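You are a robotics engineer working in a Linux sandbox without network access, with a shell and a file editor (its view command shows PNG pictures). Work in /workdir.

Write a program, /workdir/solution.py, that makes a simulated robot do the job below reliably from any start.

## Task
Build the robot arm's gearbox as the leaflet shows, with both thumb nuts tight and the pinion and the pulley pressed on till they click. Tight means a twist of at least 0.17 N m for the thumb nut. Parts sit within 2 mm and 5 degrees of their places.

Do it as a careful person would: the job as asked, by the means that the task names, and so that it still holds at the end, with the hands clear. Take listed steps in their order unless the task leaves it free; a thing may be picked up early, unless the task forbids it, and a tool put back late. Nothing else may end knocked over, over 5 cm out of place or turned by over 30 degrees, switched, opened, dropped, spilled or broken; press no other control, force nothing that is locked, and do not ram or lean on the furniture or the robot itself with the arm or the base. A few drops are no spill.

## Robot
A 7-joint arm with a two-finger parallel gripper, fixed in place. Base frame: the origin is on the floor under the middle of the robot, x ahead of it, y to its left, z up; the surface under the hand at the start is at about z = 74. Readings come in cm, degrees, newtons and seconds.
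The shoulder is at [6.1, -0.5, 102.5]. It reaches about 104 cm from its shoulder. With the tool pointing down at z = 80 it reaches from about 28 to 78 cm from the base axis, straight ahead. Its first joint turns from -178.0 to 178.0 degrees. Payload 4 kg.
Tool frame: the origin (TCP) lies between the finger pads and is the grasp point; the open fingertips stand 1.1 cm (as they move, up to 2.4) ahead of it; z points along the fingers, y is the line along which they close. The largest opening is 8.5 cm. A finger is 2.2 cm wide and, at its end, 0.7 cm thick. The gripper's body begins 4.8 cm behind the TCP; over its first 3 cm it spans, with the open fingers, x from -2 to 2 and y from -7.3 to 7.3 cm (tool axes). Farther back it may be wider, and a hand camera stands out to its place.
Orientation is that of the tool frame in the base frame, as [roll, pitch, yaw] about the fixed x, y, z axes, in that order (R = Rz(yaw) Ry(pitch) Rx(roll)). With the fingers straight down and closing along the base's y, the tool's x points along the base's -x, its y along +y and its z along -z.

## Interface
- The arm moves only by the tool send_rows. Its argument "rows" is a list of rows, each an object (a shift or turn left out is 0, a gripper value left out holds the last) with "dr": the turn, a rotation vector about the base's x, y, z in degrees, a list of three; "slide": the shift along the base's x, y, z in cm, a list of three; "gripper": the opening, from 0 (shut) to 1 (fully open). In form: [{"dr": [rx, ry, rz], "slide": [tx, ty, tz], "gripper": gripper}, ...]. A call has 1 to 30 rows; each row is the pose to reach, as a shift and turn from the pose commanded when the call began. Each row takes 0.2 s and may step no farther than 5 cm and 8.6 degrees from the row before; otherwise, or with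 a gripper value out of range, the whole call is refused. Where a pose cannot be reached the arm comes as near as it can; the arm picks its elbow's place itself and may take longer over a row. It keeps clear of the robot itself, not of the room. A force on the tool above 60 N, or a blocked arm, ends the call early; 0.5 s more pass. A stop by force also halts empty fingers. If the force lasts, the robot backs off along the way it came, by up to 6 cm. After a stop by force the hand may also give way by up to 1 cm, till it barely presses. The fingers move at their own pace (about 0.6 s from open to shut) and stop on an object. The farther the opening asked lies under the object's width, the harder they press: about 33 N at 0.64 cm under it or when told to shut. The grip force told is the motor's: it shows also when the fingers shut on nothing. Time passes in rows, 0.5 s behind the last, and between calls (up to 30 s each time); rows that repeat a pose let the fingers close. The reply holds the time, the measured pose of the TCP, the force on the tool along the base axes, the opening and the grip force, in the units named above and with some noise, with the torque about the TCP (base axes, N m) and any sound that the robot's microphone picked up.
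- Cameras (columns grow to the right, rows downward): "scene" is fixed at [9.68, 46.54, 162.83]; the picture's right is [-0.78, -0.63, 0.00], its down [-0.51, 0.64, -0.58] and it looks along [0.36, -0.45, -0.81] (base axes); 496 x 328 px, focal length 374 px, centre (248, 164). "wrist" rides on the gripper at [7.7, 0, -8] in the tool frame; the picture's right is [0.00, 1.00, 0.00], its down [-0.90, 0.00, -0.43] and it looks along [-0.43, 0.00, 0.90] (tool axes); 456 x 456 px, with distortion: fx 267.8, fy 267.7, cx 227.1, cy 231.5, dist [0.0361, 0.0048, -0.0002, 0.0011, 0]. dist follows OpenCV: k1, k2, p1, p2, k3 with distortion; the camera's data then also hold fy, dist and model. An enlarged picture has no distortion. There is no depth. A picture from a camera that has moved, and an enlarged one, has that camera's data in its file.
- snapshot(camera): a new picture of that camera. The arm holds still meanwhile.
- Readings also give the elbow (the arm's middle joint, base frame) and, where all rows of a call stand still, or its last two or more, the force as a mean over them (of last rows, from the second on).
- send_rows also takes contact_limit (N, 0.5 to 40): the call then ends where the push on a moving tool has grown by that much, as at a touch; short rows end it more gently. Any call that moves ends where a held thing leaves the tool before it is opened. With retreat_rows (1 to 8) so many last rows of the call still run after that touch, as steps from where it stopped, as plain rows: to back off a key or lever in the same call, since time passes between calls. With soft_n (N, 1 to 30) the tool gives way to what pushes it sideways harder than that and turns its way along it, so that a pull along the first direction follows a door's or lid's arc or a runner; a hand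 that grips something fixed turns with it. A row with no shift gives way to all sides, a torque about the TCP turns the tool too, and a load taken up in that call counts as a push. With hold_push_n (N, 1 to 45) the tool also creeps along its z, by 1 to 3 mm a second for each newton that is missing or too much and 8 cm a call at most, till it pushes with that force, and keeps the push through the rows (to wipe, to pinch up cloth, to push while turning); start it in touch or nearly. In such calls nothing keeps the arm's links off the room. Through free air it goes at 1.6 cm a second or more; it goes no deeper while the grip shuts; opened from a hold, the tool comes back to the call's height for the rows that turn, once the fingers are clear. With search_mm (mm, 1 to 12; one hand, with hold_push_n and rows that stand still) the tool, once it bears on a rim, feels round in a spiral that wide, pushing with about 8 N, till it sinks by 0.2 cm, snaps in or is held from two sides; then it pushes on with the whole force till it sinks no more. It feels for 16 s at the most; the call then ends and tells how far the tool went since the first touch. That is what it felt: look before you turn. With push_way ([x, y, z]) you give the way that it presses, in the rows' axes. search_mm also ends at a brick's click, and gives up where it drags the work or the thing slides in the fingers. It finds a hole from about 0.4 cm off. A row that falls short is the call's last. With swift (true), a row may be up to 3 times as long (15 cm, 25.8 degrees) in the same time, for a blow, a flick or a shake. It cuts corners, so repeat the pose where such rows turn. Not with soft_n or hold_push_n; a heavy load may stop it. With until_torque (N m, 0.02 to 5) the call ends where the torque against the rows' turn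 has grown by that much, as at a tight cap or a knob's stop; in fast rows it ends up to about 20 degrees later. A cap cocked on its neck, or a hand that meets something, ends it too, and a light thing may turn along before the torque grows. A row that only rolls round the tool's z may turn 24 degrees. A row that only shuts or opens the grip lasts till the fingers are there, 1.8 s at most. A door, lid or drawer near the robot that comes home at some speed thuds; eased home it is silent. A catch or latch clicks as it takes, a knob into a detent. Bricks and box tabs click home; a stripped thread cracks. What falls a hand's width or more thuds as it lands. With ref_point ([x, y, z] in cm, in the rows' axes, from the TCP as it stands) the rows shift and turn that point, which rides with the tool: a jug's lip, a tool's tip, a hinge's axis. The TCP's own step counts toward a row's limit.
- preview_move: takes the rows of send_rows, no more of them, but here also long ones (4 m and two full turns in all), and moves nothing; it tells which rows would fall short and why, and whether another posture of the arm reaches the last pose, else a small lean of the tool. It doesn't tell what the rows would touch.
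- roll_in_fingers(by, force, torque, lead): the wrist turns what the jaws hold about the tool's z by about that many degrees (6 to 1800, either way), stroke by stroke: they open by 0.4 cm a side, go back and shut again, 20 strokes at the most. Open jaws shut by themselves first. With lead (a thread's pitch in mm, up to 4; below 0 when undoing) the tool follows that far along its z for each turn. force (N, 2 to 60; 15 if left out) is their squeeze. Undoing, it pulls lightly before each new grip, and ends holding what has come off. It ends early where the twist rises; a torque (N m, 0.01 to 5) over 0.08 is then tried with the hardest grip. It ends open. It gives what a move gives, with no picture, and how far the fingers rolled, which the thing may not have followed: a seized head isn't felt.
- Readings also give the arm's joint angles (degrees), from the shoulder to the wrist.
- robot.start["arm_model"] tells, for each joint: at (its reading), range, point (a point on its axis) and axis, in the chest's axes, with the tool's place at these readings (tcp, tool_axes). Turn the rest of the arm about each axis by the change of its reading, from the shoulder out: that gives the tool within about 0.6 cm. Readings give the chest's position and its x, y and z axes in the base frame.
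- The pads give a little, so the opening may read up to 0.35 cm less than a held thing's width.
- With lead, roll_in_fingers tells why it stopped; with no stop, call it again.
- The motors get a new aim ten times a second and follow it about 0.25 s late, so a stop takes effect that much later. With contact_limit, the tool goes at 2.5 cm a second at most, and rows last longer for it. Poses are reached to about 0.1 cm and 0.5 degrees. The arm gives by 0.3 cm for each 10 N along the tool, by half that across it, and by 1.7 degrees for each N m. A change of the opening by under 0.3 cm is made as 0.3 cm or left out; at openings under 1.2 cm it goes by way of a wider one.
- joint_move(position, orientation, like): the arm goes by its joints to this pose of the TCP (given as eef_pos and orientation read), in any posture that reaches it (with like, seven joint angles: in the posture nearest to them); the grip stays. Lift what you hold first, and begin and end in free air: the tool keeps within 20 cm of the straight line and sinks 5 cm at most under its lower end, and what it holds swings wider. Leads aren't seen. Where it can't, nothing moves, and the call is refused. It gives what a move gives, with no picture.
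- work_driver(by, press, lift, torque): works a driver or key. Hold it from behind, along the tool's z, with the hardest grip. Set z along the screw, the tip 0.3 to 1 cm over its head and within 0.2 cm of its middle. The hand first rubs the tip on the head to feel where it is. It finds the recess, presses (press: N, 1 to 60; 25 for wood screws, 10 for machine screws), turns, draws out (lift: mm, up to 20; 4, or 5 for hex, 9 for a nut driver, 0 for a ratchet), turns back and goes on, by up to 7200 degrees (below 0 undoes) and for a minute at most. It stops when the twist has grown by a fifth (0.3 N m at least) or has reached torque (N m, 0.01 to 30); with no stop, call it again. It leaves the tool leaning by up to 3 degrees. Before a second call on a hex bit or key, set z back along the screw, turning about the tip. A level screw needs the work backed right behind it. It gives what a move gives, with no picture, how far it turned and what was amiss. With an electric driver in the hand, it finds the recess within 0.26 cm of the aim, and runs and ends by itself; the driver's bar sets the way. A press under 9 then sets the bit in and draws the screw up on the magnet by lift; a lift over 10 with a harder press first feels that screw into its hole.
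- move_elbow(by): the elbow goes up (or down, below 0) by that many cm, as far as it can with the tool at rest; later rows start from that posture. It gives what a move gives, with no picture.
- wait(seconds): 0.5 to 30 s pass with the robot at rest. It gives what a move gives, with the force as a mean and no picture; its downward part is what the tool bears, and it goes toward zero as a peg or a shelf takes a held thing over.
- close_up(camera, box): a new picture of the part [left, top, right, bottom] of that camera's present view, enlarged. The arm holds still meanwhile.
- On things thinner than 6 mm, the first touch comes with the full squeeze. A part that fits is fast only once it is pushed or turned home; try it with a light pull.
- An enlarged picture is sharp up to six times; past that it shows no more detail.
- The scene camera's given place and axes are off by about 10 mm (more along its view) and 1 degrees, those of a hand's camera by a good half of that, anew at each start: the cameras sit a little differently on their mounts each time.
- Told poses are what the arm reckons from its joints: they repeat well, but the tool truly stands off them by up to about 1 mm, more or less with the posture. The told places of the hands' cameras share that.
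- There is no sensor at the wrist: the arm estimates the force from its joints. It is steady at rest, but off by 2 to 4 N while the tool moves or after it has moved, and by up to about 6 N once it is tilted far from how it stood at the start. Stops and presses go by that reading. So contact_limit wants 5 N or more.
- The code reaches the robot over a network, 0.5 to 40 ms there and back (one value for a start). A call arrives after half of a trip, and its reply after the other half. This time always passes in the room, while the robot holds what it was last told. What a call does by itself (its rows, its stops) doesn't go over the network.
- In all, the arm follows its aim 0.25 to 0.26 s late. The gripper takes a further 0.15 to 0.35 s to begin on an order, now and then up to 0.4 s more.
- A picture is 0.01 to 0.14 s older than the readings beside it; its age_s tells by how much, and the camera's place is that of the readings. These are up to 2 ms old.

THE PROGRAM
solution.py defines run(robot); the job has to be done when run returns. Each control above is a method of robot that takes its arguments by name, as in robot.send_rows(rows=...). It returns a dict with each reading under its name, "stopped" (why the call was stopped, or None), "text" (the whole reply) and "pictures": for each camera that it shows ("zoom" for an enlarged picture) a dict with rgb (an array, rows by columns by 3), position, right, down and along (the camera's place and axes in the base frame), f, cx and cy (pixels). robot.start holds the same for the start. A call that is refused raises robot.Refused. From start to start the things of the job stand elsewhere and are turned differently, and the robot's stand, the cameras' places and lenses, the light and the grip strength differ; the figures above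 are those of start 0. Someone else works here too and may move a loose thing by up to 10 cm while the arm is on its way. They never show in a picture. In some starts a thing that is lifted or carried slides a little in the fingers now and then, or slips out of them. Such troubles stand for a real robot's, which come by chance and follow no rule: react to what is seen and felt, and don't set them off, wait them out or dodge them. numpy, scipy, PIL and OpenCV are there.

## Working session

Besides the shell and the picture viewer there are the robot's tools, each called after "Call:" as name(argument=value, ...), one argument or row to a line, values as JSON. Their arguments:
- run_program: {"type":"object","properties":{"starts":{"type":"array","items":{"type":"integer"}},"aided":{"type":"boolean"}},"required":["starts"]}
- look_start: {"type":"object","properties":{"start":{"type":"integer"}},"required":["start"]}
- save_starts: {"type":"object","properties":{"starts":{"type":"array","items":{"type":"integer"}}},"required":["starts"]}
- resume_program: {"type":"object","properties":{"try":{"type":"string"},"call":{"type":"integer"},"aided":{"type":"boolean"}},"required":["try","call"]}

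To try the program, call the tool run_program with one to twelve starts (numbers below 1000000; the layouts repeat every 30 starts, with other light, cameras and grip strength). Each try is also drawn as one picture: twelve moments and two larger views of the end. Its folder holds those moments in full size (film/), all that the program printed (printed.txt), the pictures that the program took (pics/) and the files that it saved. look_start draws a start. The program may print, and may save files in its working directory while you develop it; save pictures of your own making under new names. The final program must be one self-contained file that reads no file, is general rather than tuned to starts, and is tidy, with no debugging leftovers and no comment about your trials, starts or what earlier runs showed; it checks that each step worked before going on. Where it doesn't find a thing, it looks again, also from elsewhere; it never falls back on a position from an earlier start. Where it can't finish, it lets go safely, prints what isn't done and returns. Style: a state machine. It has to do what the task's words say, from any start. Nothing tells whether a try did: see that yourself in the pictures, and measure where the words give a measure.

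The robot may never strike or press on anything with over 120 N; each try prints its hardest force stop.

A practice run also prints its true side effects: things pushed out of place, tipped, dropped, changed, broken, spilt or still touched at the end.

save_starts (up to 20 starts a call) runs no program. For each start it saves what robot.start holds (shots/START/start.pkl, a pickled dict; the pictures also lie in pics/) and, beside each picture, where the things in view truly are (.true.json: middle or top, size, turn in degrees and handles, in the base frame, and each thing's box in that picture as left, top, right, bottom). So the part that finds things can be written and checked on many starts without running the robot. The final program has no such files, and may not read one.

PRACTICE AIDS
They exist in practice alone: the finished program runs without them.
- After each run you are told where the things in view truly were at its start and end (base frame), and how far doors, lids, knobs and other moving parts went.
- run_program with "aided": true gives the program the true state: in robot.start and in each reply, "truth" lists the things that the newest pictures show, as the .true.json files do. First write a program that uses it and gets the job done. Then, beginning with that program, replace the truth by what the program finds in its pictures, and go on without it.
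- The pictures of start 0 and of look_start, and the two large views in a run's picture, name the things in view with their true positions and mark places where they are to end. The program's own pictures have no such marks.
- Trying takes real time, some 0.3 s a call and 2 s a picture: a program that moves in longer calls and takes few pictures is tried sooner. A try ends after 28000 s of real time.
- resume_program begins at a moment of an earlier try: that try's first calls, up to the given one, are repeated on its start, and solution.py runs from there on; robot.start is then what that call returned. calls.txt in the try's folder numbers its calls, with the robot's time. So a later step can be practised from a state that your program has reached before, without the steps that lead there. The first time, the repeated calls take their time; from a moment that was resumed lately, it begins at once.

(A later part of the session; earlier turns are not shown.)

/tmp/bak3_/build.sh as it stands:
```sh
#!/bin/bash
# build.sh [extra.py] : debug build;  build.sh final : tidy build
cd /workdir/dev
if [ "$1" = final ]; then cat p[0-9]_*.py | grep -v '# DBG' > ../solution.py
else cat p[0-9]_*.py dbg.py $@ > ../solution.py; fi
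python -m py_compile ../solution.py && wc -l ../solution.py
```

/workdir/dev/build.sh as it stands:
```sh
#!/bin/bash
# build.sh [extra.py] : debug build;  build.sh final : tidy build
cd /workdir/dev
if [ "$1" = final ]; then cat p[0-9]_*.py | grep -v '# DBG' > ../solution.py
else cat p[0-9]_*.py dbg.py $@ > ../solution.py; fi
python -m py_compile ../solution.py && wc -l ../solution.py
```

Call:
run_program(
  starts=[42,64,67,69,71,72,73,74,75,77],
  aided=true,
)

```text
start 42: the program ran to its end; ended at 1805 s after 861 calls; force stops 0; side effects: none; picture: runs/036_start42/film.png
truly, at the start (base frame, cm): gearbox frame middle [55.1, 5.2, 80.0], turned 176.0 degrees; steel axle middle [49.3, -11.1, 77.3], turned -76.0 degrees; steel axle middle [50.4, -15.4, 77.3], turned -76.0 degrees; steel axle middle [51.5, -19.7, 77.3], turned -76.0 degrees; double gear middle [49.1, 37.1, 75.1], turned -49.0 degrees; double gear middle [49.4, 15.4, 75.1], turned -1.0 degrees; output gear middle [73.1, 6.5, 76.0], turned -165.0 degrees; short spacer middle [42.3, -20.1, 74.6], turned -153.0 degrees; short spacer middle [64.4, -13.4, 74.6], turned -72.0 degrees; long spacer middle [64.8, -3.4, 75.2], turned 170.0 degrees; pillar middle [70.9, -3.3, 75.8], turned 108.0 degrees; pillar middle [65.0, -23.3, 75.8], turned 54.0 degrees; gearbox bridge middle [69.1, 18.0, 74.5], turned 0.0 degrees; ball bearing middle [76.6, 32.9, 74.5], turned 3.0 degrees; motor pinion middle [55.3, 23.4, 74.7], turned -36.0 degrees; thumb nut middle [64.0, -18.4, 74.7], turned -136.0 degrees
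truly, at the end (base frame, cm): gearbox frame middle [55.0, 5.1, 80.0], turned 176.0 degrees; steel axle middle [57.2, 5.0, 81.9], turned -50.0 degrees; steel axle middle [53.8, 5.2, 81.9], turned -49.0 degrees; double gear middle [53.8, 5.2, 82.6], turned -79.0 degrees; double gear middle [57.2, 5.0, 81.4], turned -78.0 degrees; output gear middle [50.4, 5.5, 84.7], turned 177.0 degrees; gearbox bridge middle [55.0, 5.1, 84.4], turned 176.0 degrees; ball bearing middle [56.3, 6.2, 75.3], turned 54.0 degrees; thumb nut middle [64.1, 4.5, 85.6], turned -138.0 degrees; thumb nut middle [45.8, 5.7, 85.6], turned -22.0 degrees; belt pulley middle [61.7, 26.3, 74.7], turned 157.0 degrees; axle rack middle [50.4, -15.4, 74.9], turned -76.0 degrees
bearing: stopped in row 9: the held thing left the tool; the commanded pose is now the measured one
bearing: the bearing is nowhere to be seen
bearing: the bearing is nowhere to be seen
bearing: the bearing is nowhere to be seen
Not done: bearing, pulley

start 64: the program ran to its end; ended at 1082 s after 487 calls; force stops 0; side effects: none; picture: runs/036_start64/film.png
truly, at the start (base frame, cm): gearbox frame middle [56.9, 3.8, 80.0], turned -2.0 degrees; steel axle middle [61.8, -4.1, 77.3], turned -90.0 degrees; steel axle middle [61.8, -8.5, 77.3], turned -90.0 degrees; steel axle middle [61.9, -12.9, 77.3], turned -90.0 degrees; double gear middle [48.7, 20.7, 75.1], turned -61.0 degrees; double gear middle [53.9, 31.3, 75.1], turned -106.0 degrees; output gear middle [59.5, 40.8, 76.0], turned 156.0 degrees; short spacer middle [66.3, 15.7, 74.6], turned 30.0 degrees; short spacer middle [71.7, -24.7, 74.6], turned 134.0 degrees; long spacer middle [70.9, -32.4, 75.2], turned 149.0 degrees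; pillar middle [49.4, -15.5, 75.8], turned 142.0 degrees; pillar middle [51.1, -6.7, 75.8], turned -53.0 degrees; gearbox bridge middle [72.6, 6.6, 74.5], turned -91.0 degrees; ball bearing middle [60.7, 14.3, 74.5], turned 26.0 degrees; motor pinion middle [84.9, 28.6, 74.7], turned -69.0 degrees; thumb nut middle [46.8, -4.4, 74.7], turned -162.0 degrees
truly, at the end (base frame, cm): gearbox frame middle [56.7, 3.8, 80.0], turned -1.0 degrees; steel axle middle [54.5, 3.9, 81.9], turned -31.0 degrees; steel axle middle [57.9, 3.8, 81.9], turned -41.0 degrees; double gear middle [54.5, 3.9, 81.4], turned -76.0 degrees; double gear middle [57.9, 3.8, 82.6], turned -150.0 degrees; output gear middle [61.3, 3.7, 84.7], turned 106.0 degrees; pillar middle [65.9, 3.6, 82.0], turned 160.0 degrees; pillar middle [47.5, 4.0, 82.0], turned -44.0 degrees; gearbox bridge middle [56.7, 3.9, 84.4], turned -1.0 degrees; ball bearing middle [61.3, 3.7, 84.9], turned -14.0 degrees; motor pinion middle [51.1, 4.0, 81.0], turned -37.0 degrees; thumb nut middle [47.5, 4.0, 85.6], turned -121.0 degrees; thumb nut middle [65.9, 3.6, 85.6], turned 24.0 degrees; belt pulley middle [61.3, 3.7, 86.3], turned -64.0 degrees; axle rack middle [61.8, -8.5, 74.9], turned -90.0 degrees
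output gear: the fingers missed the output gear
The gearbox is built.

start 67: the program ran to its end; ended at 1038 s after 438 calls; force stops 0; side effects: none; picture: runs/036_start67/film.png
truly, at the start (base frame, cm): gearbox frame middle [52.5, 8.0, 80.0], turned -90.0 degrees; steel axle middle [48.2, -9.6, 77.3], turned -96.0 degrees; steel axle middle [47.8, -14.0, 77.3], turned -96.0 degrees; steel axle middle [47.3, -18.4, 77.3], turned -96.0 degrees; double gear middle [34.5, 25.5, 75.1], turned -73.0 degrees; double gear middle [57.9, 25.9, 75.1], turned -134.0 degrees; short spacer middle [62.1, -13.6, 74.6], turned 163.0 degrees; short spacer middle [60.2, -2.1, 74.6], turned -99.0 degrees; long spacer middle [73.2, -12.7, 75.2], turned -115.0 degrees; pillar middle [61.1, 8.8, 75.8], turned 135.0 degrees; pillar middle [37.6, 8.7, 75.8], turned -6.0 degrees; gearbox bridge middle [69.2, 3.2, 74.5], turned -85.0 degrees; ball bearing middle [68.5, 26.2, 74.5], turned -50.0 degrees; motor pinion middle [44.0, 21.0, 74.7], turned -83.0 degrees; thumb nut middle [57.5, -12.3, 74.7], turned 12.0 degrees; thumb nut middle [37.3, -4.3, 74.7], turned 27.0 degrees
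truly, at the end (base frame, cm): gearbox frame middle [52.6, 8.0, 80.0], turned -90.0 degrees; steel axle middle [52.6, 10.2, 81.9], turned 43.0 degrees; steel axle middle [52.6, 6.8, 81.9], turned 43.0 degrees; double gear middle [52.6, 6.8, 82.6], turned -12.0 degrees; double gear middle [52.6, 10.2, 81.4], turned -59.0 degrees; output gear middle [52.6, 3.4, 84.7], turned -32.0 degrees; pillar middle [52.6, -1.2, 82.0], turned -113.0 degrees; gearbox bridge middle [52.6, 8.0, 84.4], turned -90.0 degrees; ball bearing middle [52.6, 3.4, 84.9], turned -12.0 degrees; thumb nut middle [52.6, -1.2, 85.6], turned -83.0 degrees; thumb nut middle [52.6, 17.2, 85.6], turned 112.0 degrees; belt pulley middle [52.6, 3.4, 86.3], turned 58.0 degrees; axle rack middle [47.8, -14.0, 74.9], turned -96.0 degrees
The gearbox is built.

start 69: the program ran to its end; ended at 1089 s after 478 calls; force stops 0; side effects: none; picture: runs/036_start69/film.png
truly, at the start (base frame, cm): gearbox frame middle [52.5, 13.0, 80.0], turned -90.0 degrees; steel axle middle [49.2, -6.2, 77.3], turned -94.0 degrees; steel axle middle [48.9, -10.6, 77.3], turned -94.0 degrees; steel axle middle [48.6, -15.0, 77.3], turned -94.0 degrees; double gear middle [51.3, 32.5, 75.1], turned 86.0 degrees; double gear middle [39.3, 11.2, 75.1], turned 119.0 degrees; output gear middle [63.4, 46.2, 76.0], turned -144.0 degrees; short spacer middle [37.3, -9.5, 74.6], turned 145.0 degrees; short spacer middle [44.7, 4.8, 74.6], turned 74.0 degrees; long spacer middle [60.6, -0.2, 75.2], turned 166.0 degrees; pillar middle [66.1, -1.1, 75.8], turned 20.0 degrees; pillar middle [73.4, 6.8, 75.8], turned -1.0 degrees; gearbox bridge middle [64.2, 14.5, 74.5], turned -92.0 degrees; ball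 bearing middle [66.5, 39.0, 74.5], turned -4.0 degrees; motor pinion middle [47.8, 41.3, 74.7], turned -39.0 degrees; thumb nut middle [77.9, -11.8, 74.7], turned 168.0 degrees
truly, at the end (base frame, cm): gearbox frame middle [52.3, 12.6, 80.0], turned -90.0 degrees; steel axle middle [52.3, 14.8, 81.9], turned 47.0 degrees; steel axle middle [52.3, 11.4, 81.9], turned 45.0 degrees; double gear middle [52.3, 11.4, 82.6], turned 118.0 degrees; double gear middle [52.3, 14.9, 81.4], turned 167.0 degrees; output gear middle [52.3, 8.1, 84.7], turned -86.0 degrees; pillar middle [52.4, 3.5, 82.0], turned -63.0 degrees; gearbox bridge middle [52.3, 12.7, 84.4], turned -90.0 degrees; ball bearing middle [52.4, 8.1, 84.9], turned 56.0 degrees; thumb nut middle [52.3, 3.4, 85.6], turned -105.0 degrees; thumb nut middle [52.2, 21.8, 85.6], turned 37.0 degrees; belt pulley middle [52.4, 8.1, 86.3], turned -28.0 degrees; axle rack middle [48.9, -10.6, 74.9], turned -94.0 degrees
output gear: the fingers missed the output gear
The gearbox is built.

start 71: the program ran to its end; ended at 1064 s after 464 calls; force stops 0; side effects: none; picture: runs/036_start71/film.png
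truly, at the start (base frame, cm): gearbox frame middle [49.9, 12.8, 80.0], turned -19.0 degrees; steel axle middle [53.3, 0.6, 77.3], turned -97.0 degrees; steel axle middle [52.8, -3.7, 77.3], turned -97.0 degrees; steel axle middle [52.3, -8.1, 77.3], turned -97.0 degrees; double gear middle [48.3, 25.5, 75.1], turned 21.0 degrees; double gear middle [72.7, 30.7, 75.1], turned -19.0 degrees; output gear middle [68.6, 41.9, 76.0], turned -169.0 degrees; short spacer middle [65.2, 2.3, 74.6], turned -30.0 degrees; short spacer middle [45.7, -19.0, 74.6], turned 83.0 degrees; long spacer middle [61.6, -2.1, 75.2], turned -55.0 degrees; pillar middle [66.0, 18.9, 75.8], turned -122.0 degrees; pillar middle [62.5, -13.8, 75.8], turned 162.0 degrees; gearbox bridge middle [70.9, 0.9, 74.5], turned -85.0 degrees; ball bearing middle [72.9, 22.3, 74.5], turned -119.0 degrees; motor pinion middle [64.8, 27.5, 74.7], turned 101.0 degrees; thumb nut middle [42.0, -1.7, 74.7], turned -50.0 degrees
truly, at the end (base frame, cm): gearbox frame middle [49.6, 13.0, 80.0], turned -17.0 degrees; steel axle middle [47.5, 13.6, 81.9], turned -63.0 degrees; steel axle middle [50.8, 12.6, 81.9], turned -153.0 degrees; double gear middle [47.6, 13.6, 81.4], turned -47.0 degrees; double gear middle [50.8, 12.6, 82.6], turned -49.0 degrees; output gear middle [54.1, 11.6, 84.7], turned 146.0 degrees; pillar middle [40.8, 15.7, 82.0], turned -160.0 degrees; gearbox bridge middle [49.7, 12.9, 84.4], turned -17.0 degrees; ball bearing middle [54.1, 11.6, 84.9], turned -175.0 degrees; motor pinion middle [44.3, 14.6, 81.0], turned 55.0 degrees; thumb nut middle [40.9, 15.7, 85.6], turned -85.0 degrees; thumb nut middle [58.4, 10.2, 85.6], turned 33.0 degrees; belt pulley middle [54.1, 11.6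, 86.3], turned 172.0 degrees; axle rack middle [52.8, -3.7, 74.9], turned -97.0 degrees
gear on axle 1: the fingers missed the double gear
The gearbox is built.

start 72: the program ran to its end; ended at 1184 s after 522 calls; force stops 0; side effects: none; picture: runs/036_start72/film.png
truly, at the start (base frame, cm): gearbox frame middle [55.1, 5.2, 80.0], turned 176.0 degrees; steel axle middle [49.3, -11.1, 77.3], turned -76.0 degrees; steel axle middle [50.4, -15.4, 77.3], turned -76.0 degrees; steel axle middle [51.5, -19.6, 77.3], turned -76.0 degrees; double gear middle [49.1, 37.1, 75.1], turned -49.0 degrees; double gear middle [49.4, 15.5, 75.1], turned -1.0 degrees; output gear middle [73.1, 6.6, 76.0], turned -165.0 degrees; short spacer middle [42.4, -20.1, 74.6], turned -153.0 degrees; short spacer middle [64.4, -13.3, 74.6], turned -72.0 degrees; long spacer middle [64.8, -3.4, 75.2], turned 170.0 degrees; pillar middle [70.9, -3.3, 75.8], turned 108.0 degrees; pillar middle [65.0, -23.3, 75.8], turned 54.0 degrees; gearbox bridge middle [69.1, 18.0, 74.5], turned 0.0 degrees; ball bearing middle [76.5, 33.0, 74.5], turned 3.0 degrees; motor pinion middle [55.3, 23.4, 74.7], turned -36.0 degrees; thumb nut middle [64.0, -18.3, 74.7], turned -136.0 degrees
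truly, at the end (base frame, cm): gearbox frame middle [55.1, 5.2, 80.0], turned 176.0 degrees; steel axle middle [57.3, 5.0, 81.9], turned -50.0 degrees; steel axle middle [53.9, 5.3, 81.9], turned -49.0 degrees; double gear middle [53.9, 5.2, 82.6], turned -81.0 degrees; double gear middle [57.3, 5.0, 81.4], turned -33.0 degrees; output gear middle [50.5, 5.5, 84.7], turned 178.0 degrees; gearbox bridge middle [55.1, 5.2, 84.4], turned 176.0 degrees; ball bearing middle [50.5, 5.5, 84.9], turned -10.0 degrees; thumb nut middle [64.3, 4.6, 85.6], turned -135.0 degrees; thumb nut middle [45.9, 5.8, 85.6], turned -27.0 degrees; belt pulley middle [50.5, 5.5, 86.3], turned 124.0 degrees; axle rack middle [50.4, -15.3, 74.9], turned -76.0 degrees
truly, parts that move: motor shaft turns from 0 (shut) to 360 (open) degrees: 0 at the start, 0 to 0 on the way, 0 at the end
bridge: the bridge is not where it was
bridge: stopped in row 21: the held thing left the tool; the commanded pose is now the measured one
The gearbox is built.

start 73: the program ran to its end; ended at 1042 s after 448 calls; force stops 0; side effects: none; picture: runs/036_start73/film.png
truly, at the start (base frame, cm): gearbox frame middle [51.5, 1.5, 80.0], turned -94.0 degrees; steel axle middle [51.8, -14.1, 77.3], turned -105.0 degrees; steel axle middle [50.7, -18.3, 77.3], turned -105.0 degrees; steel axle middle [49.5, -22.6, 77.3], turned -105.0 degrees; double gear middle [72.0, 20.6, 75.1], turned 10.0 degrees; double gear middle [76.4, 10.6, 75.1], turned -104.0 degrees; output gear middle [48.6, 29.5, 76.0], turned -36.0 degrees; short spacer middle [68.2, 4.5, 74.6], turned 72.0 degrees; short spacer middle [53.6, -29.0, 74.6], turned 140.0 degrees; long spacer middle [43.2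, -20.6, 75.2], turned -26.0 degrees; pillar middle [79.6, -19.2, 75.8], turned 131.0 degrees; pillar middle [77.5, -12.8, 75.8], turned -111.0 degrees; gearbox bridge middle [66.8, -9.7, 74.5], turned -115.0 degrees; ball bearing middle [56.6, 23.0, 74.5], turned -38.0 degrees; motor pinion middle [70.5, 27.5, 74.7], turned 64.0 degrees; thumb nut middle [68.5, -28.9, 74.7], turned 172.0 degrees
truly, at the end (base frame, cm): gearbox frame middle [51.5, 1.4, 80.0], turned -94.0 degrees; steel axle middle [51.6, 3.6, 81.9], turned 41.0 degrees; steel axle middle [51.4, 0.2, 81.9], turned 39.0 degrees; double gear middle [51.4, 0.2, 82.6], turned 86.0 degrees; double gear middle [51.6, 3.6, 81.4], turned -93.0 degrees; output gear middle [51.2, -3.2, 84.7], turned -152.0 degrees; pillar middle [52.1, 10.6, 82.0], turned 17.0 degrees; gearbox bridge middle [51.5, 1.4, 84.4], turned -94.0 degrees; ball bearing middle [51.2, -3.1, 84.9], turned 27.0 degrees; motor pinion middle [51.9, 7.0, 81.0], turned 85.0 degrees; thumb nut middle [50.9, -7.8, 85.6], turned 80.0 degrees; thumb nut middle [52.1, 10.6, 85.6], turned -1.0 degrees; belt pulley middle [51.2, -3.2, 86.3], turned -128.0 degrees; axle rack middle [50.6, -18.3, 74.9], turned -105.0 degrees
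The gearbox is built.

start 74: the program ran to its end; ended at 1042 s after 443 calls; force stops 0; side effects: none; picture: runs/036_start74/film.png
truly, at the start (base frame, cm): gearbox frame middle [47.7, 15.2, 80.0], turned 126.0 degrees; steel axle middle [63.0, 3.1, 77.3], turned -90.0 degrees; steel axle middle [62.9, -1.3, 77.3], turned -90.0 degrees; steel axle middle [62.9, -5.7, 77.3], turned -90.0 degrees; double gear middle [67.1, 54.5, 75.1], turned -107.0 degrees; double gear middle [59.4, 48.1, 75.1], turned -175.0 degrees; output gear middle [38.5, 33.3, 76.0], turned 157.0 degrees; short spacer middle [59.9, 15.2, 74.6], turned -20.0 degrees; long spacer middle [36.8, -4.5, 75.2], turned 76.0 degrees; pillar middle [43.6, -2.5, 75.8], turned 46.0 degrees; pillar middle [69.5, 2.4, 75.8], turned -154.0 degrees; gearbox bridge middle [65.7, 19.6, 74.5], turned -90.0 degrees; ball bearing middle [67.0, 36.2, 74.5], turned 151.0 degrees; motor pinion middle [60.1, 29.8, 74.7], turned 157.0 degrees; thumb nut middle [70.7, -8.9, 74.7], turned -92.0 degrees; thumb nut middle [55.5, -2.9, 74.7], turned 136.0 degrees
truly, at the end (base frame, cm): gearbox frame middle [47.7, 15.1, 80.0], turned 126.0 degrees; steel axle middle [49.0, 13.3, 81.9], turned 166.0 degrees; steel axle middle [47.0, 16.1, 81.9], turned -91.0 degrees; double gear middle [47.0, 16.1, 82.6], turned 169.0 degrees; double gear middle [49.0, 13.3, 81.4], turned 95.0 degrees; output gear middle [45.0, 18.8, 84.7], turned 47.0 degrees; pillar middle [42.3, 22.6, 82.0], turned -175.0 degrees; gearbox bridge middle [47.7, 15.1, 84.4], turned 126.0 degrees; ball bearing middle [45.0, 18.8, 84.9], turned 67.0 degrees; thumb nut middle [42.3, 22.6, 85.6], turned -153.0 degrees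; thumb nut middle [53.1, 7.7, 85.6], turned 70.0 degrees; belt pulley middle [45.0, 18.8, 86.3], turned 93.0 degrees; axle rack middle [62.9, -1.3, 74.9], turned -91.0 degrees
The gearbox is built.

start 75: the program ran to its end; ended at 1054 s after 463 calls; force stops 0; side effects: none; picture: runs/036_start75/film.png
truly, at the start (base frame, cm): gearbox frame middle [45.3, 8.4, 80.0], turned -166.0 degrees; steel axle middle [64.0, -3.5, 77.3], turned -101.0 degrees; steel axle middle [63.1, -7.8, 77.3], turned -101.0 degrees; steel axle middle [62.3, -12.1, 77.3], turned -101.0 degrees; double gear middle [47.7, 34.0, 75.1], turned -165.0 degrees; double gear middle [87.2, 36.3, 75.1], turned -5.0 degrees; output gear middle [66.5, 37.1, 76.0], turned -105.0 degrees; short spacer middle [54.9, -11.1, 74.6], turned -26.0 degrees; long spacer middle [41.9, -11.9, 75.2], turned -44.0 degrees; pillar middle [69.2, -5.9, 75.8], turned 28.0 degrees; pillar middle [47.2, -19.9, 75.8], turned 82.0 degrees; gearbox bridge middle [69.8, 14.7, 74.5], turned -94.0 degrees; ball bearing middle [60.0, 5.0, 74.5], turned -3.0 degrees; motor pinion middle [71.7, 43.5, 74.7], turned -25.0 degrees; thumb nut middle [72.3, -15.0, 74.7], turned 168.0 degrees; thumb nut middle [62.4, -23.0, 74.7], turned -94.0 degrees
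truly, at the end (base frame, cm): gearbox frame middle [45.2, 8.5, 80.0], turned -167.0 degrees; steel axle middle [47.3, 9.0, 81.9], turned -128.0 degrees; steel axle middle [44.0, 8.2, 81.9], turned -126.0 degrees; double gear middle [47.3, 9.0, 81.4], turned 163.0 degrees; double gear middle [44.0, 8.2, 82.6], turned 116.0 degrees; output gear middle [40.7, 7.5, 84.7], turned -121.0 degrees; pillar middle [36.2, 6.4, 82.0], turned 124.0 degrees; gearbox bridge middle [45.2, 8.5, 84.4], turned -167.0 degrees; ball bearing middle [40.7, 7.5, 84.9], turned 20.0 degrees; thumb nut middle [36.2, 6.4, 85.6], turned -44.0 degrees; thumb nut middle [54.1, 10.6, 85.6], turned -79.0 degrees; belt pulley middle [40.7, 7.5, 86.3], turned 80.0 degrees; axle rack middle [63.1, -7.8, 74.9], turned -101.0 degrees
The gearbox is built.

start 77: the program ran to its end; ended at 997 s after 443 calls; force stops 0; side effects: none; picture: runs/036_start77/film.png
truly, at the start (base frame, cm): gearbox frame middle [43.5, 10.9, 80.0], turned 171.0 degrees; steel axle middle [37.3, -2.0, 77.3], turned -68.0 degrees; steel axle middle [38.9, -6.1, 77.3], turned -68.0 degrees; steel axle middle [40.5, -10.2, 77.3], turned -68.0 degrees; double gear middle [53.4, 24.9, 75.1], turned -20.0 degrees; double gear middle [44.0, 41.0, 75.1], turned -113.0 degrees; output gear middle [59.2, 52.9, 76.0], turned -107.0 degrees; short spacer middle [57.2, 8.7, 74.6], turned 105.0 degrees; short spacer middle [50.8, 19.0, 74.6], turned -63.0 degrees; long spacer middle [68.6, -1.5, 75.2], turned -123.0 degrees; pillar middle [60.4, 23.4, 75.8], turned 35.0 degrees; pillar middle [68.3, -12.9, 75.8], turned 97.0 degrees; gearbox bridge middle [53.9, -21.0, 74.5], turned 106.0 degrees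; ball bearing middle [64.7, 14.4, 74.5], turned -128.0 degrees; motor pinion middle [34.4, 22.2, 74.7], turned -118.0 degrees; thumb nut middle [64.5, -5.8, 74.7], turned -130.0 degrees
truly, at the end (base frame, cm): gearbox frame middle [43.3, 10.9, 80.0], turned 172.0 degrees; steel axle middle [45.5, 10.5, 81.9], turned -47.0 degrees; steel axle middle [42.1, 11.0, 81.9], turned -47.0 degrees; double gear middle [45.4, 10.5, 81.4], turned -38.0 degrees; double gear middle [42.1, 11.0, 82.6], turned -147.0 degrees; output gear middle [38.8, 11.5, 84.7], turned -161.0 degrees; pillar middle [34.2, 12.2, 82.0], turned 97.0 degrees; gearbox bridge middle [43.3, 10.9, 84.4], turned 172.0 degrees; ball bearing middle [38.8, 11.6, 84.9], turned -144.0 degrees; thumb nut middle [34.2, 12.2, 85.6], turned -157.0 degrees; thumb nut middle [52.4, 9.5, 85.6], turned 27.0 degrees; belt pulley middle [38.8, 11.5, 86.3], turned 23.0 degrees; axle rack middle [38.9, -6.1, 74.9], turned -68.0 degrees
The gearbox is built.
```

```bash
cd /workdir/runs; for d in 036_start64 036_start69 036_start71; do echo "== $d"; grep -v ELBOW $d/log.txt | grep -B5 -A12 "TROUBLE" | cut -c1-230; done; echo; grep -v ELBOW 036_start42/log.txt | grep -B8 -A14 -m1 "TROUBLE stopped" | cut -c1-230
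```

```text
== 036_start64
[265] check -0.12 0.78 0.73 0.94 T [([58.0, 3.8, 80.9], 0, [1.2, 0.0, 6.9]), ([54.7, 3.8, 83.2], 0, [-2.1, -0.0, 9.2])]
[265] -- fetch output gear
[268] look [-0.07 -0.03 -0.  ] 0.36 0.91 lean -0.20
[268] -- pick output gear
[269] grasp Grasp(cost=np.float64(-1.4866466592773708), station=(array([59.44, 40.78, 77.72]), np.float64(33.396240661229385), 0), width=1.64, opening=3.04) laying (np.float64(0.0), np.float64(0.0)) [35.2 63.  -6.1 45.2  5.6 72.1 
[271] TROUBLE the fingers missed the output gear None T [([55.1, 48.5, 76.0], 0)]
[271] -- recover output gear
[273] -- search output gear
[276] identify [61.91 57.   75.  ] [('pillar', 0.31), ('bearing', 0.28)]
[277] identify [55.   48.45 75.  ] [('output gear', 1.1), ('long spacer', 0.49)]
[278] identify [28.46 51.27 75.  ] [('thumb nut', 0.11), ('bearing', 0.11)]
[285] fallen output gear [55.09 48.52 76.01] [(0, np.float64(-0.0), 1.21), (90, np.float64(0.0), 0.3), (123, np.float64(0.0), 0.42), (2, np.float64(-0.1), 0.96)]
[285] exam [55.09 48.46 76.  ] 0.48 1.21 T [([55.1, 48.5, 76.0], 0)]
[285] -- fetch output gear
[288] look [-0.01 -0.    0.02] 0.38 0.94 lean 0.00
[288] -- pick output gear
[289] grasp Grasp(cost=np.float64(-1.4936208024628963), station=(array([55.09, 48.46, 77.74]), np.float64(42.77366078332296), 0), width=1.64, opening=3.04) laying (np.float64(0.0), np.float64(0.005705499257109337)) [44.4 65.9 -0.6
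[292] grip 1.64 [ 0.07 -0.02  3.73] 0.37
== 036_start69
[246] check -0.04 0.04 0.75 0.97 T [([52.2, 14.9, 83.2], 0, [-2.1, -0.1, 9.2]), ([52.3, 11.5, 80.9], 0, [1.3, -0.0, 6.9])]
[246] -- fetch output gear
[249] look [-0.09 -0.05  0.01] 0.43 1.08 lean 8.00
[249] -- pick output gear
[250] grasp Grasp(cost=np.float64(-0.8243605434812236), station=(array([63.36, 46.13, 77.87]), np.float64(43.55573130998195), 8), width=1.64, opening=3.04) laying (np.float64(8.0), np.float64(0.05333333333333334)) [37.8 66.9 -2.4 
[252] TROUBLE the fingers missed the output gear None T [([68.8, 45.6, 76.0], 0)]
[252] -- recover output gear
[254] -- search output gear
[257] identify [68.81 45.72 75.  ] [('output gear', 1.07), ('long spacer', 0.41)]
[258] identify [52.   62.03 75.  ] [('pillar', 0.29), ('bearing', 0.25)]
[264]       [ 61.8  65.4  29.7  37.5   8.4  69.9 -77. ] [-0.01 -0.01 -0.02] None
[265] fallen output gear [68.85 45.72 76.01] [(0, np.float64(-0.0), 1.45), (90, np.float64(0.0), 0.41), (123, np.float64(0.0), 0.4), (14, np.float64(-0.8), 0.7)]
[265] exam [68.82 45.7  75.96] 0.13 1.45 T [([68.8, 45.6, 76.0], 0)]
[265] -- fetch output gear
[268] look [-0.05 -0.03 -0.  ] 0.43 1.08 lean 16.00
[268] -- pick output gear
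[269] grasp Grasp(cost=np.float64(-0.6671423761766602), station=(array([68.55, 45.53, 77.89]), np.float64(32.22624842066087), 16), width=1.64, opening=3.04) laying (np.float64(15.5), np.float64(0.10778650951965614)) [36.2 66.4 -1.
[272] grip 1.66 [-0.99  0.01  3.86] 0.41
== 036_start71
[148] check -0.02 0.28 0.68 1.10 T [([47.7, 13.4, 81.9], 0, [-2.3, -0.0, 7.9]), ([50.9, 12.3, 81.9], 0, [1.1, -0.0, 7.9]), ([54.1, 11.2, 81.9], 0, [4.4, -0.0, 7.9])]
[148] -- fetch gear on axle 1
[151] look [-0.04 -0.06  0.02] 0.36 0.90 lean -0.10
[151] -- pick gear on axle 1
[152] grasp Grasp(cost=np.float64(-1.470646904199139), station=(array([48.36, 25.41, 77.67]), np.float64(22.210529482426153), 0), width=2.27, opening=3.67) laying (np.float64(0.0), np.float64(0.0)) [ 25.3  42.8  -8.7  95.2   8.5  
[154] TROUBLE the fingers missed the double gear None T [([54.1, 30.7, 75.1], 0), ([72.7, 30.7, 75.1], 0)]
[154] -- recover gear on axle 1
[156] -- search gear on axle 1
[159] identify [55.28 64.41 75.  ] [('output gear', 0.34), ('long spacer', 0.17)]
[160] identify [57.06 56.92 75.  ] [('pillar', 0.23), ('bearing', 0.21)]
[161] identify [54.23 30.75 75.  ] [('double gear', 1.1), ('thumb nut', -0.76)]
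[168]       [ 26.8  44.1 -16.5  70.7  12.2  66.9  78.7] [ 0.01  0.   -0.01] None
[169] fallen double gear [54.28 30.63 75.15] [(0, np.float64(0.0), 1.16), (90, np.float64(0.0), 0.35), (137, np.float64(0.0), 0.32), (180, np.float64(0.0), 0.65), (1, np.float64(-0.0), 1.03)]
[169] exam [54.26 30.61 75.17] 0.48 1.16 T [([54.1, 30.7, 75.1], 0), ([72.7, 30.7, 75.1], 0)]
[169] -- fetch gear on axle 1
[172] look [-0.02 -0.01  0.02] 0.38 0.96 lean 0.30
[172] -- pick gear on axle 1
[173] grasp Grasp(cost=np.float64(-1.432091414076574), station=(array([54.24, 30.6 , 77.69]), np.float64(52.80868508195715), 0), width=2.27, opening=3.67) laying (np.float64(0.0), np.float64(0.005195011520389461)) [32.4 49.9  0.4 

[409] load [-0.66  0.02  2.91] 0.86 firm [-0.  0. -0.] 0.85 sunk [-0.  0. -0.] 0.85
[412] laid [67.72 17.65 74.53] 0.02 0.40 lean 16.00 [ 0.09 -0.    0.02] False [18.8 51.3  5.5 83.3 -9.1 29.3  7.1]
[414] -- fetch bearing
[416] look [0.05 0.08 0.01] 0.86 1.08 lean 0.00
[416] -- pick bearing
[417] grasp Grasp(cost=np.float64(-1.4990546654151211), station=(array([67.78, 17.74, 76.83]), np.float64(16.327882667641457), 0), width=3.47, opening=4.87) laying (np.float64(0.0), np.float64(0.0)) [18.9 59.9  7.3 57.9 -7.1 62.5 
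[420] grip 3.45 [-0.12  0.02  2.86] 0.87
[421] -- aim bearing
[422] TROUBLE stopped in row 9: the held thing left the tool; the commanded pose is now the measured one stopped in row 9: the held thing left the tool; the commanded pose is now the measured one T [([56.7, 6.2, 75.7], 165, [-1.6,
[422] -- recover bearing
[423] -- search bearing
[432]       [ 14.5  31.   21.6  73.8 -11.   77.3 -78. ] [0.   0.01 0.01] None
[433] fallen bearing [57.51  4.95 85.94] [(0, np.float64(11.0), 0.06), (91, np.float64(10.9), 0.21), (73, np.float64(6.2), 0.27)]
[433] exam [60.01  7.37 81.99] 73.08 0.27 T [([56.3, 6.2, 75.3], 180, [-1.2, -1.2, 1.3])]
[440] fallen bearing [57.51  4.95 81.24] [(0, np.float64(6.2), 0.05), (90, np.float64(6.2), 0.47), (74, np.float64(6.3), 0.21)]
[440] exam [60.77  7.65 81.94] 89.86 0.47 T [([56.3, 6.2, 75.3], 180, [-1.2, -1.2, 1.3])]
[447] fallen bearing [52.52  5.29 81.24] [(0, np.float64(6.2), 0.1), (89, np.float64(6.2), 0.26), (81, np.float64(7.1), 0.15)]
[447] exam [52.36  8.47 81.97] 89.08 0.26 T [([56.3, 6.2, 75.3], 180, [-1.2, -1.2, 1.3])]
[454] fallen bearing [52.52  5.28 85.94] [(0, np.float64(11.0), 0.16), (90, np.float64(10.9), 0.07), (83, np.float64(5.3), 0.2)]
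[454] exam [51.46  8.48 81.09] 82.58 0.20 T [([56.3, 6.2, 75.3], 180, [-1.2, -1.2, 1.3])]
[457] identify [55.05 64.21 75.  ] [('output gear', 0.39), ('long spacer', -0.02)]
[458] identify [56.92 56.88 75.  ] [('pillar', 0.24), ('bearing', 0.23)]
[464] fallen bearing [56.9 56.8 75. ] [(0, np.float64(0.0), 0.31), (91, np.float64(-0.0), 0.1), (61, np.float64(-1.5), 0.2)]
```

View /workdir/runs/036_start42/film.png

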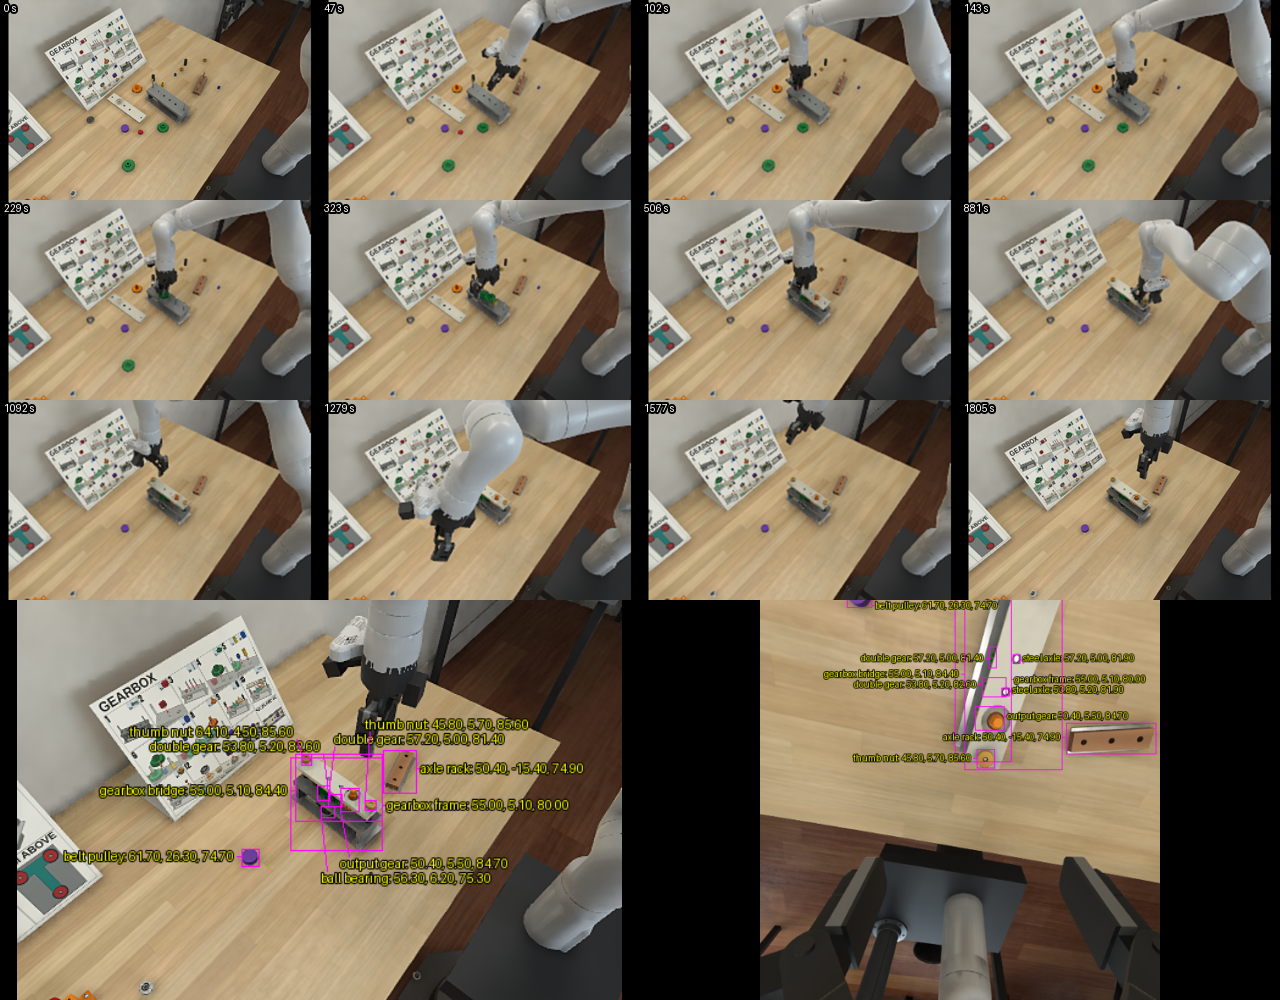

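```bash
cd /workdir/dev; mkdir -p bak4; cp p[0-9]_*.py dbg.py bak4/; ./build.sh final; python /tmp/unused.py; awk 'length>120' ../solution.py; grep -n -i -E "dbg|note\(|tell\(|sketch|truth|open\(|pickle|import " ../solution.py; grep -n -B3 -A2 "the job" ../solution.py; grep -n -A24 "def tighten" ../solution.py; cp ../solution.py /workdir/dev/final_v1.py; md5sum ../solution.py
```

```text
2091 ../solution.py
once __post_init__
attrs never read set()
undefined set()
5:import copy
6:import itertools
7:import math
8:import re
9:from dataclasses import dataclass, field
10:from functools import cached_property, lru_cache
11:from typing import NamedTuple
13:import cv2
14:import numpy as np
15:from scipy.optimize import least_squares
16:from scipy.spatial.transform import Rotation
1465-    return [point for _, point in sorted(spots, key=lambda spot: spot[0])[:3]]
1466-
1467-
1468:# ---------------------------------------------------------------- the job
1469-
1470-@dataclass
2002:    def tighten(self):
2003-        """Runs the nut down its thread till it is felt to be tight, and then gives it a last firm turn."""
2004-        arm, (tips, width) = self.arm, GRIPS["thumb nut"]
2005-        seated = self.goal.position + (tips + tip_reach(width)) * UP
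2006-        if np.linalg.norm(arm.position - seated) > 1.5:
2007-            self.go([(seated, self.work_yaw(), 0)], width + JAW_ROOM, 2.5)
2008-            arm.line(seated + 0.3 * UP, step=0.3, contact_limit=10)
2009-        for _ in range(6):
2010-            arm.line(at_height(seated, max(arm.position[2], seated[2])), hand_axes(arm.yaw))
2011-            self.fast = arm.screw(1800, TIGHT_TWIST)
2012-            if self.fast:
2013-                arm.line(seated, hand_axes(arm.yaw))
2014-                arm.screw(LAST_TURN, FIRM_TWIST)
2015-                break
2016-        self.let_go()
2017-        arm.swing([(arm.aim, self.work_yaw(), 0)])
2018-        arm.lift_elbow()
2019-        if not self.fast:
2020-            raise Trouble("the thumb nut does not get tight")
2021-        return self.fasten
2022-
2023-    def inspect(self):
2024-        """Looks whether a part that left the fingers over its peg has slid onto it."""
2025-        self.placed = self.seated(self.goal.yaw)
2026-        seen, _ = self.see_placed(3.5)
be7f0862123589a95fcb138178b66f6c  ../solution.py
```

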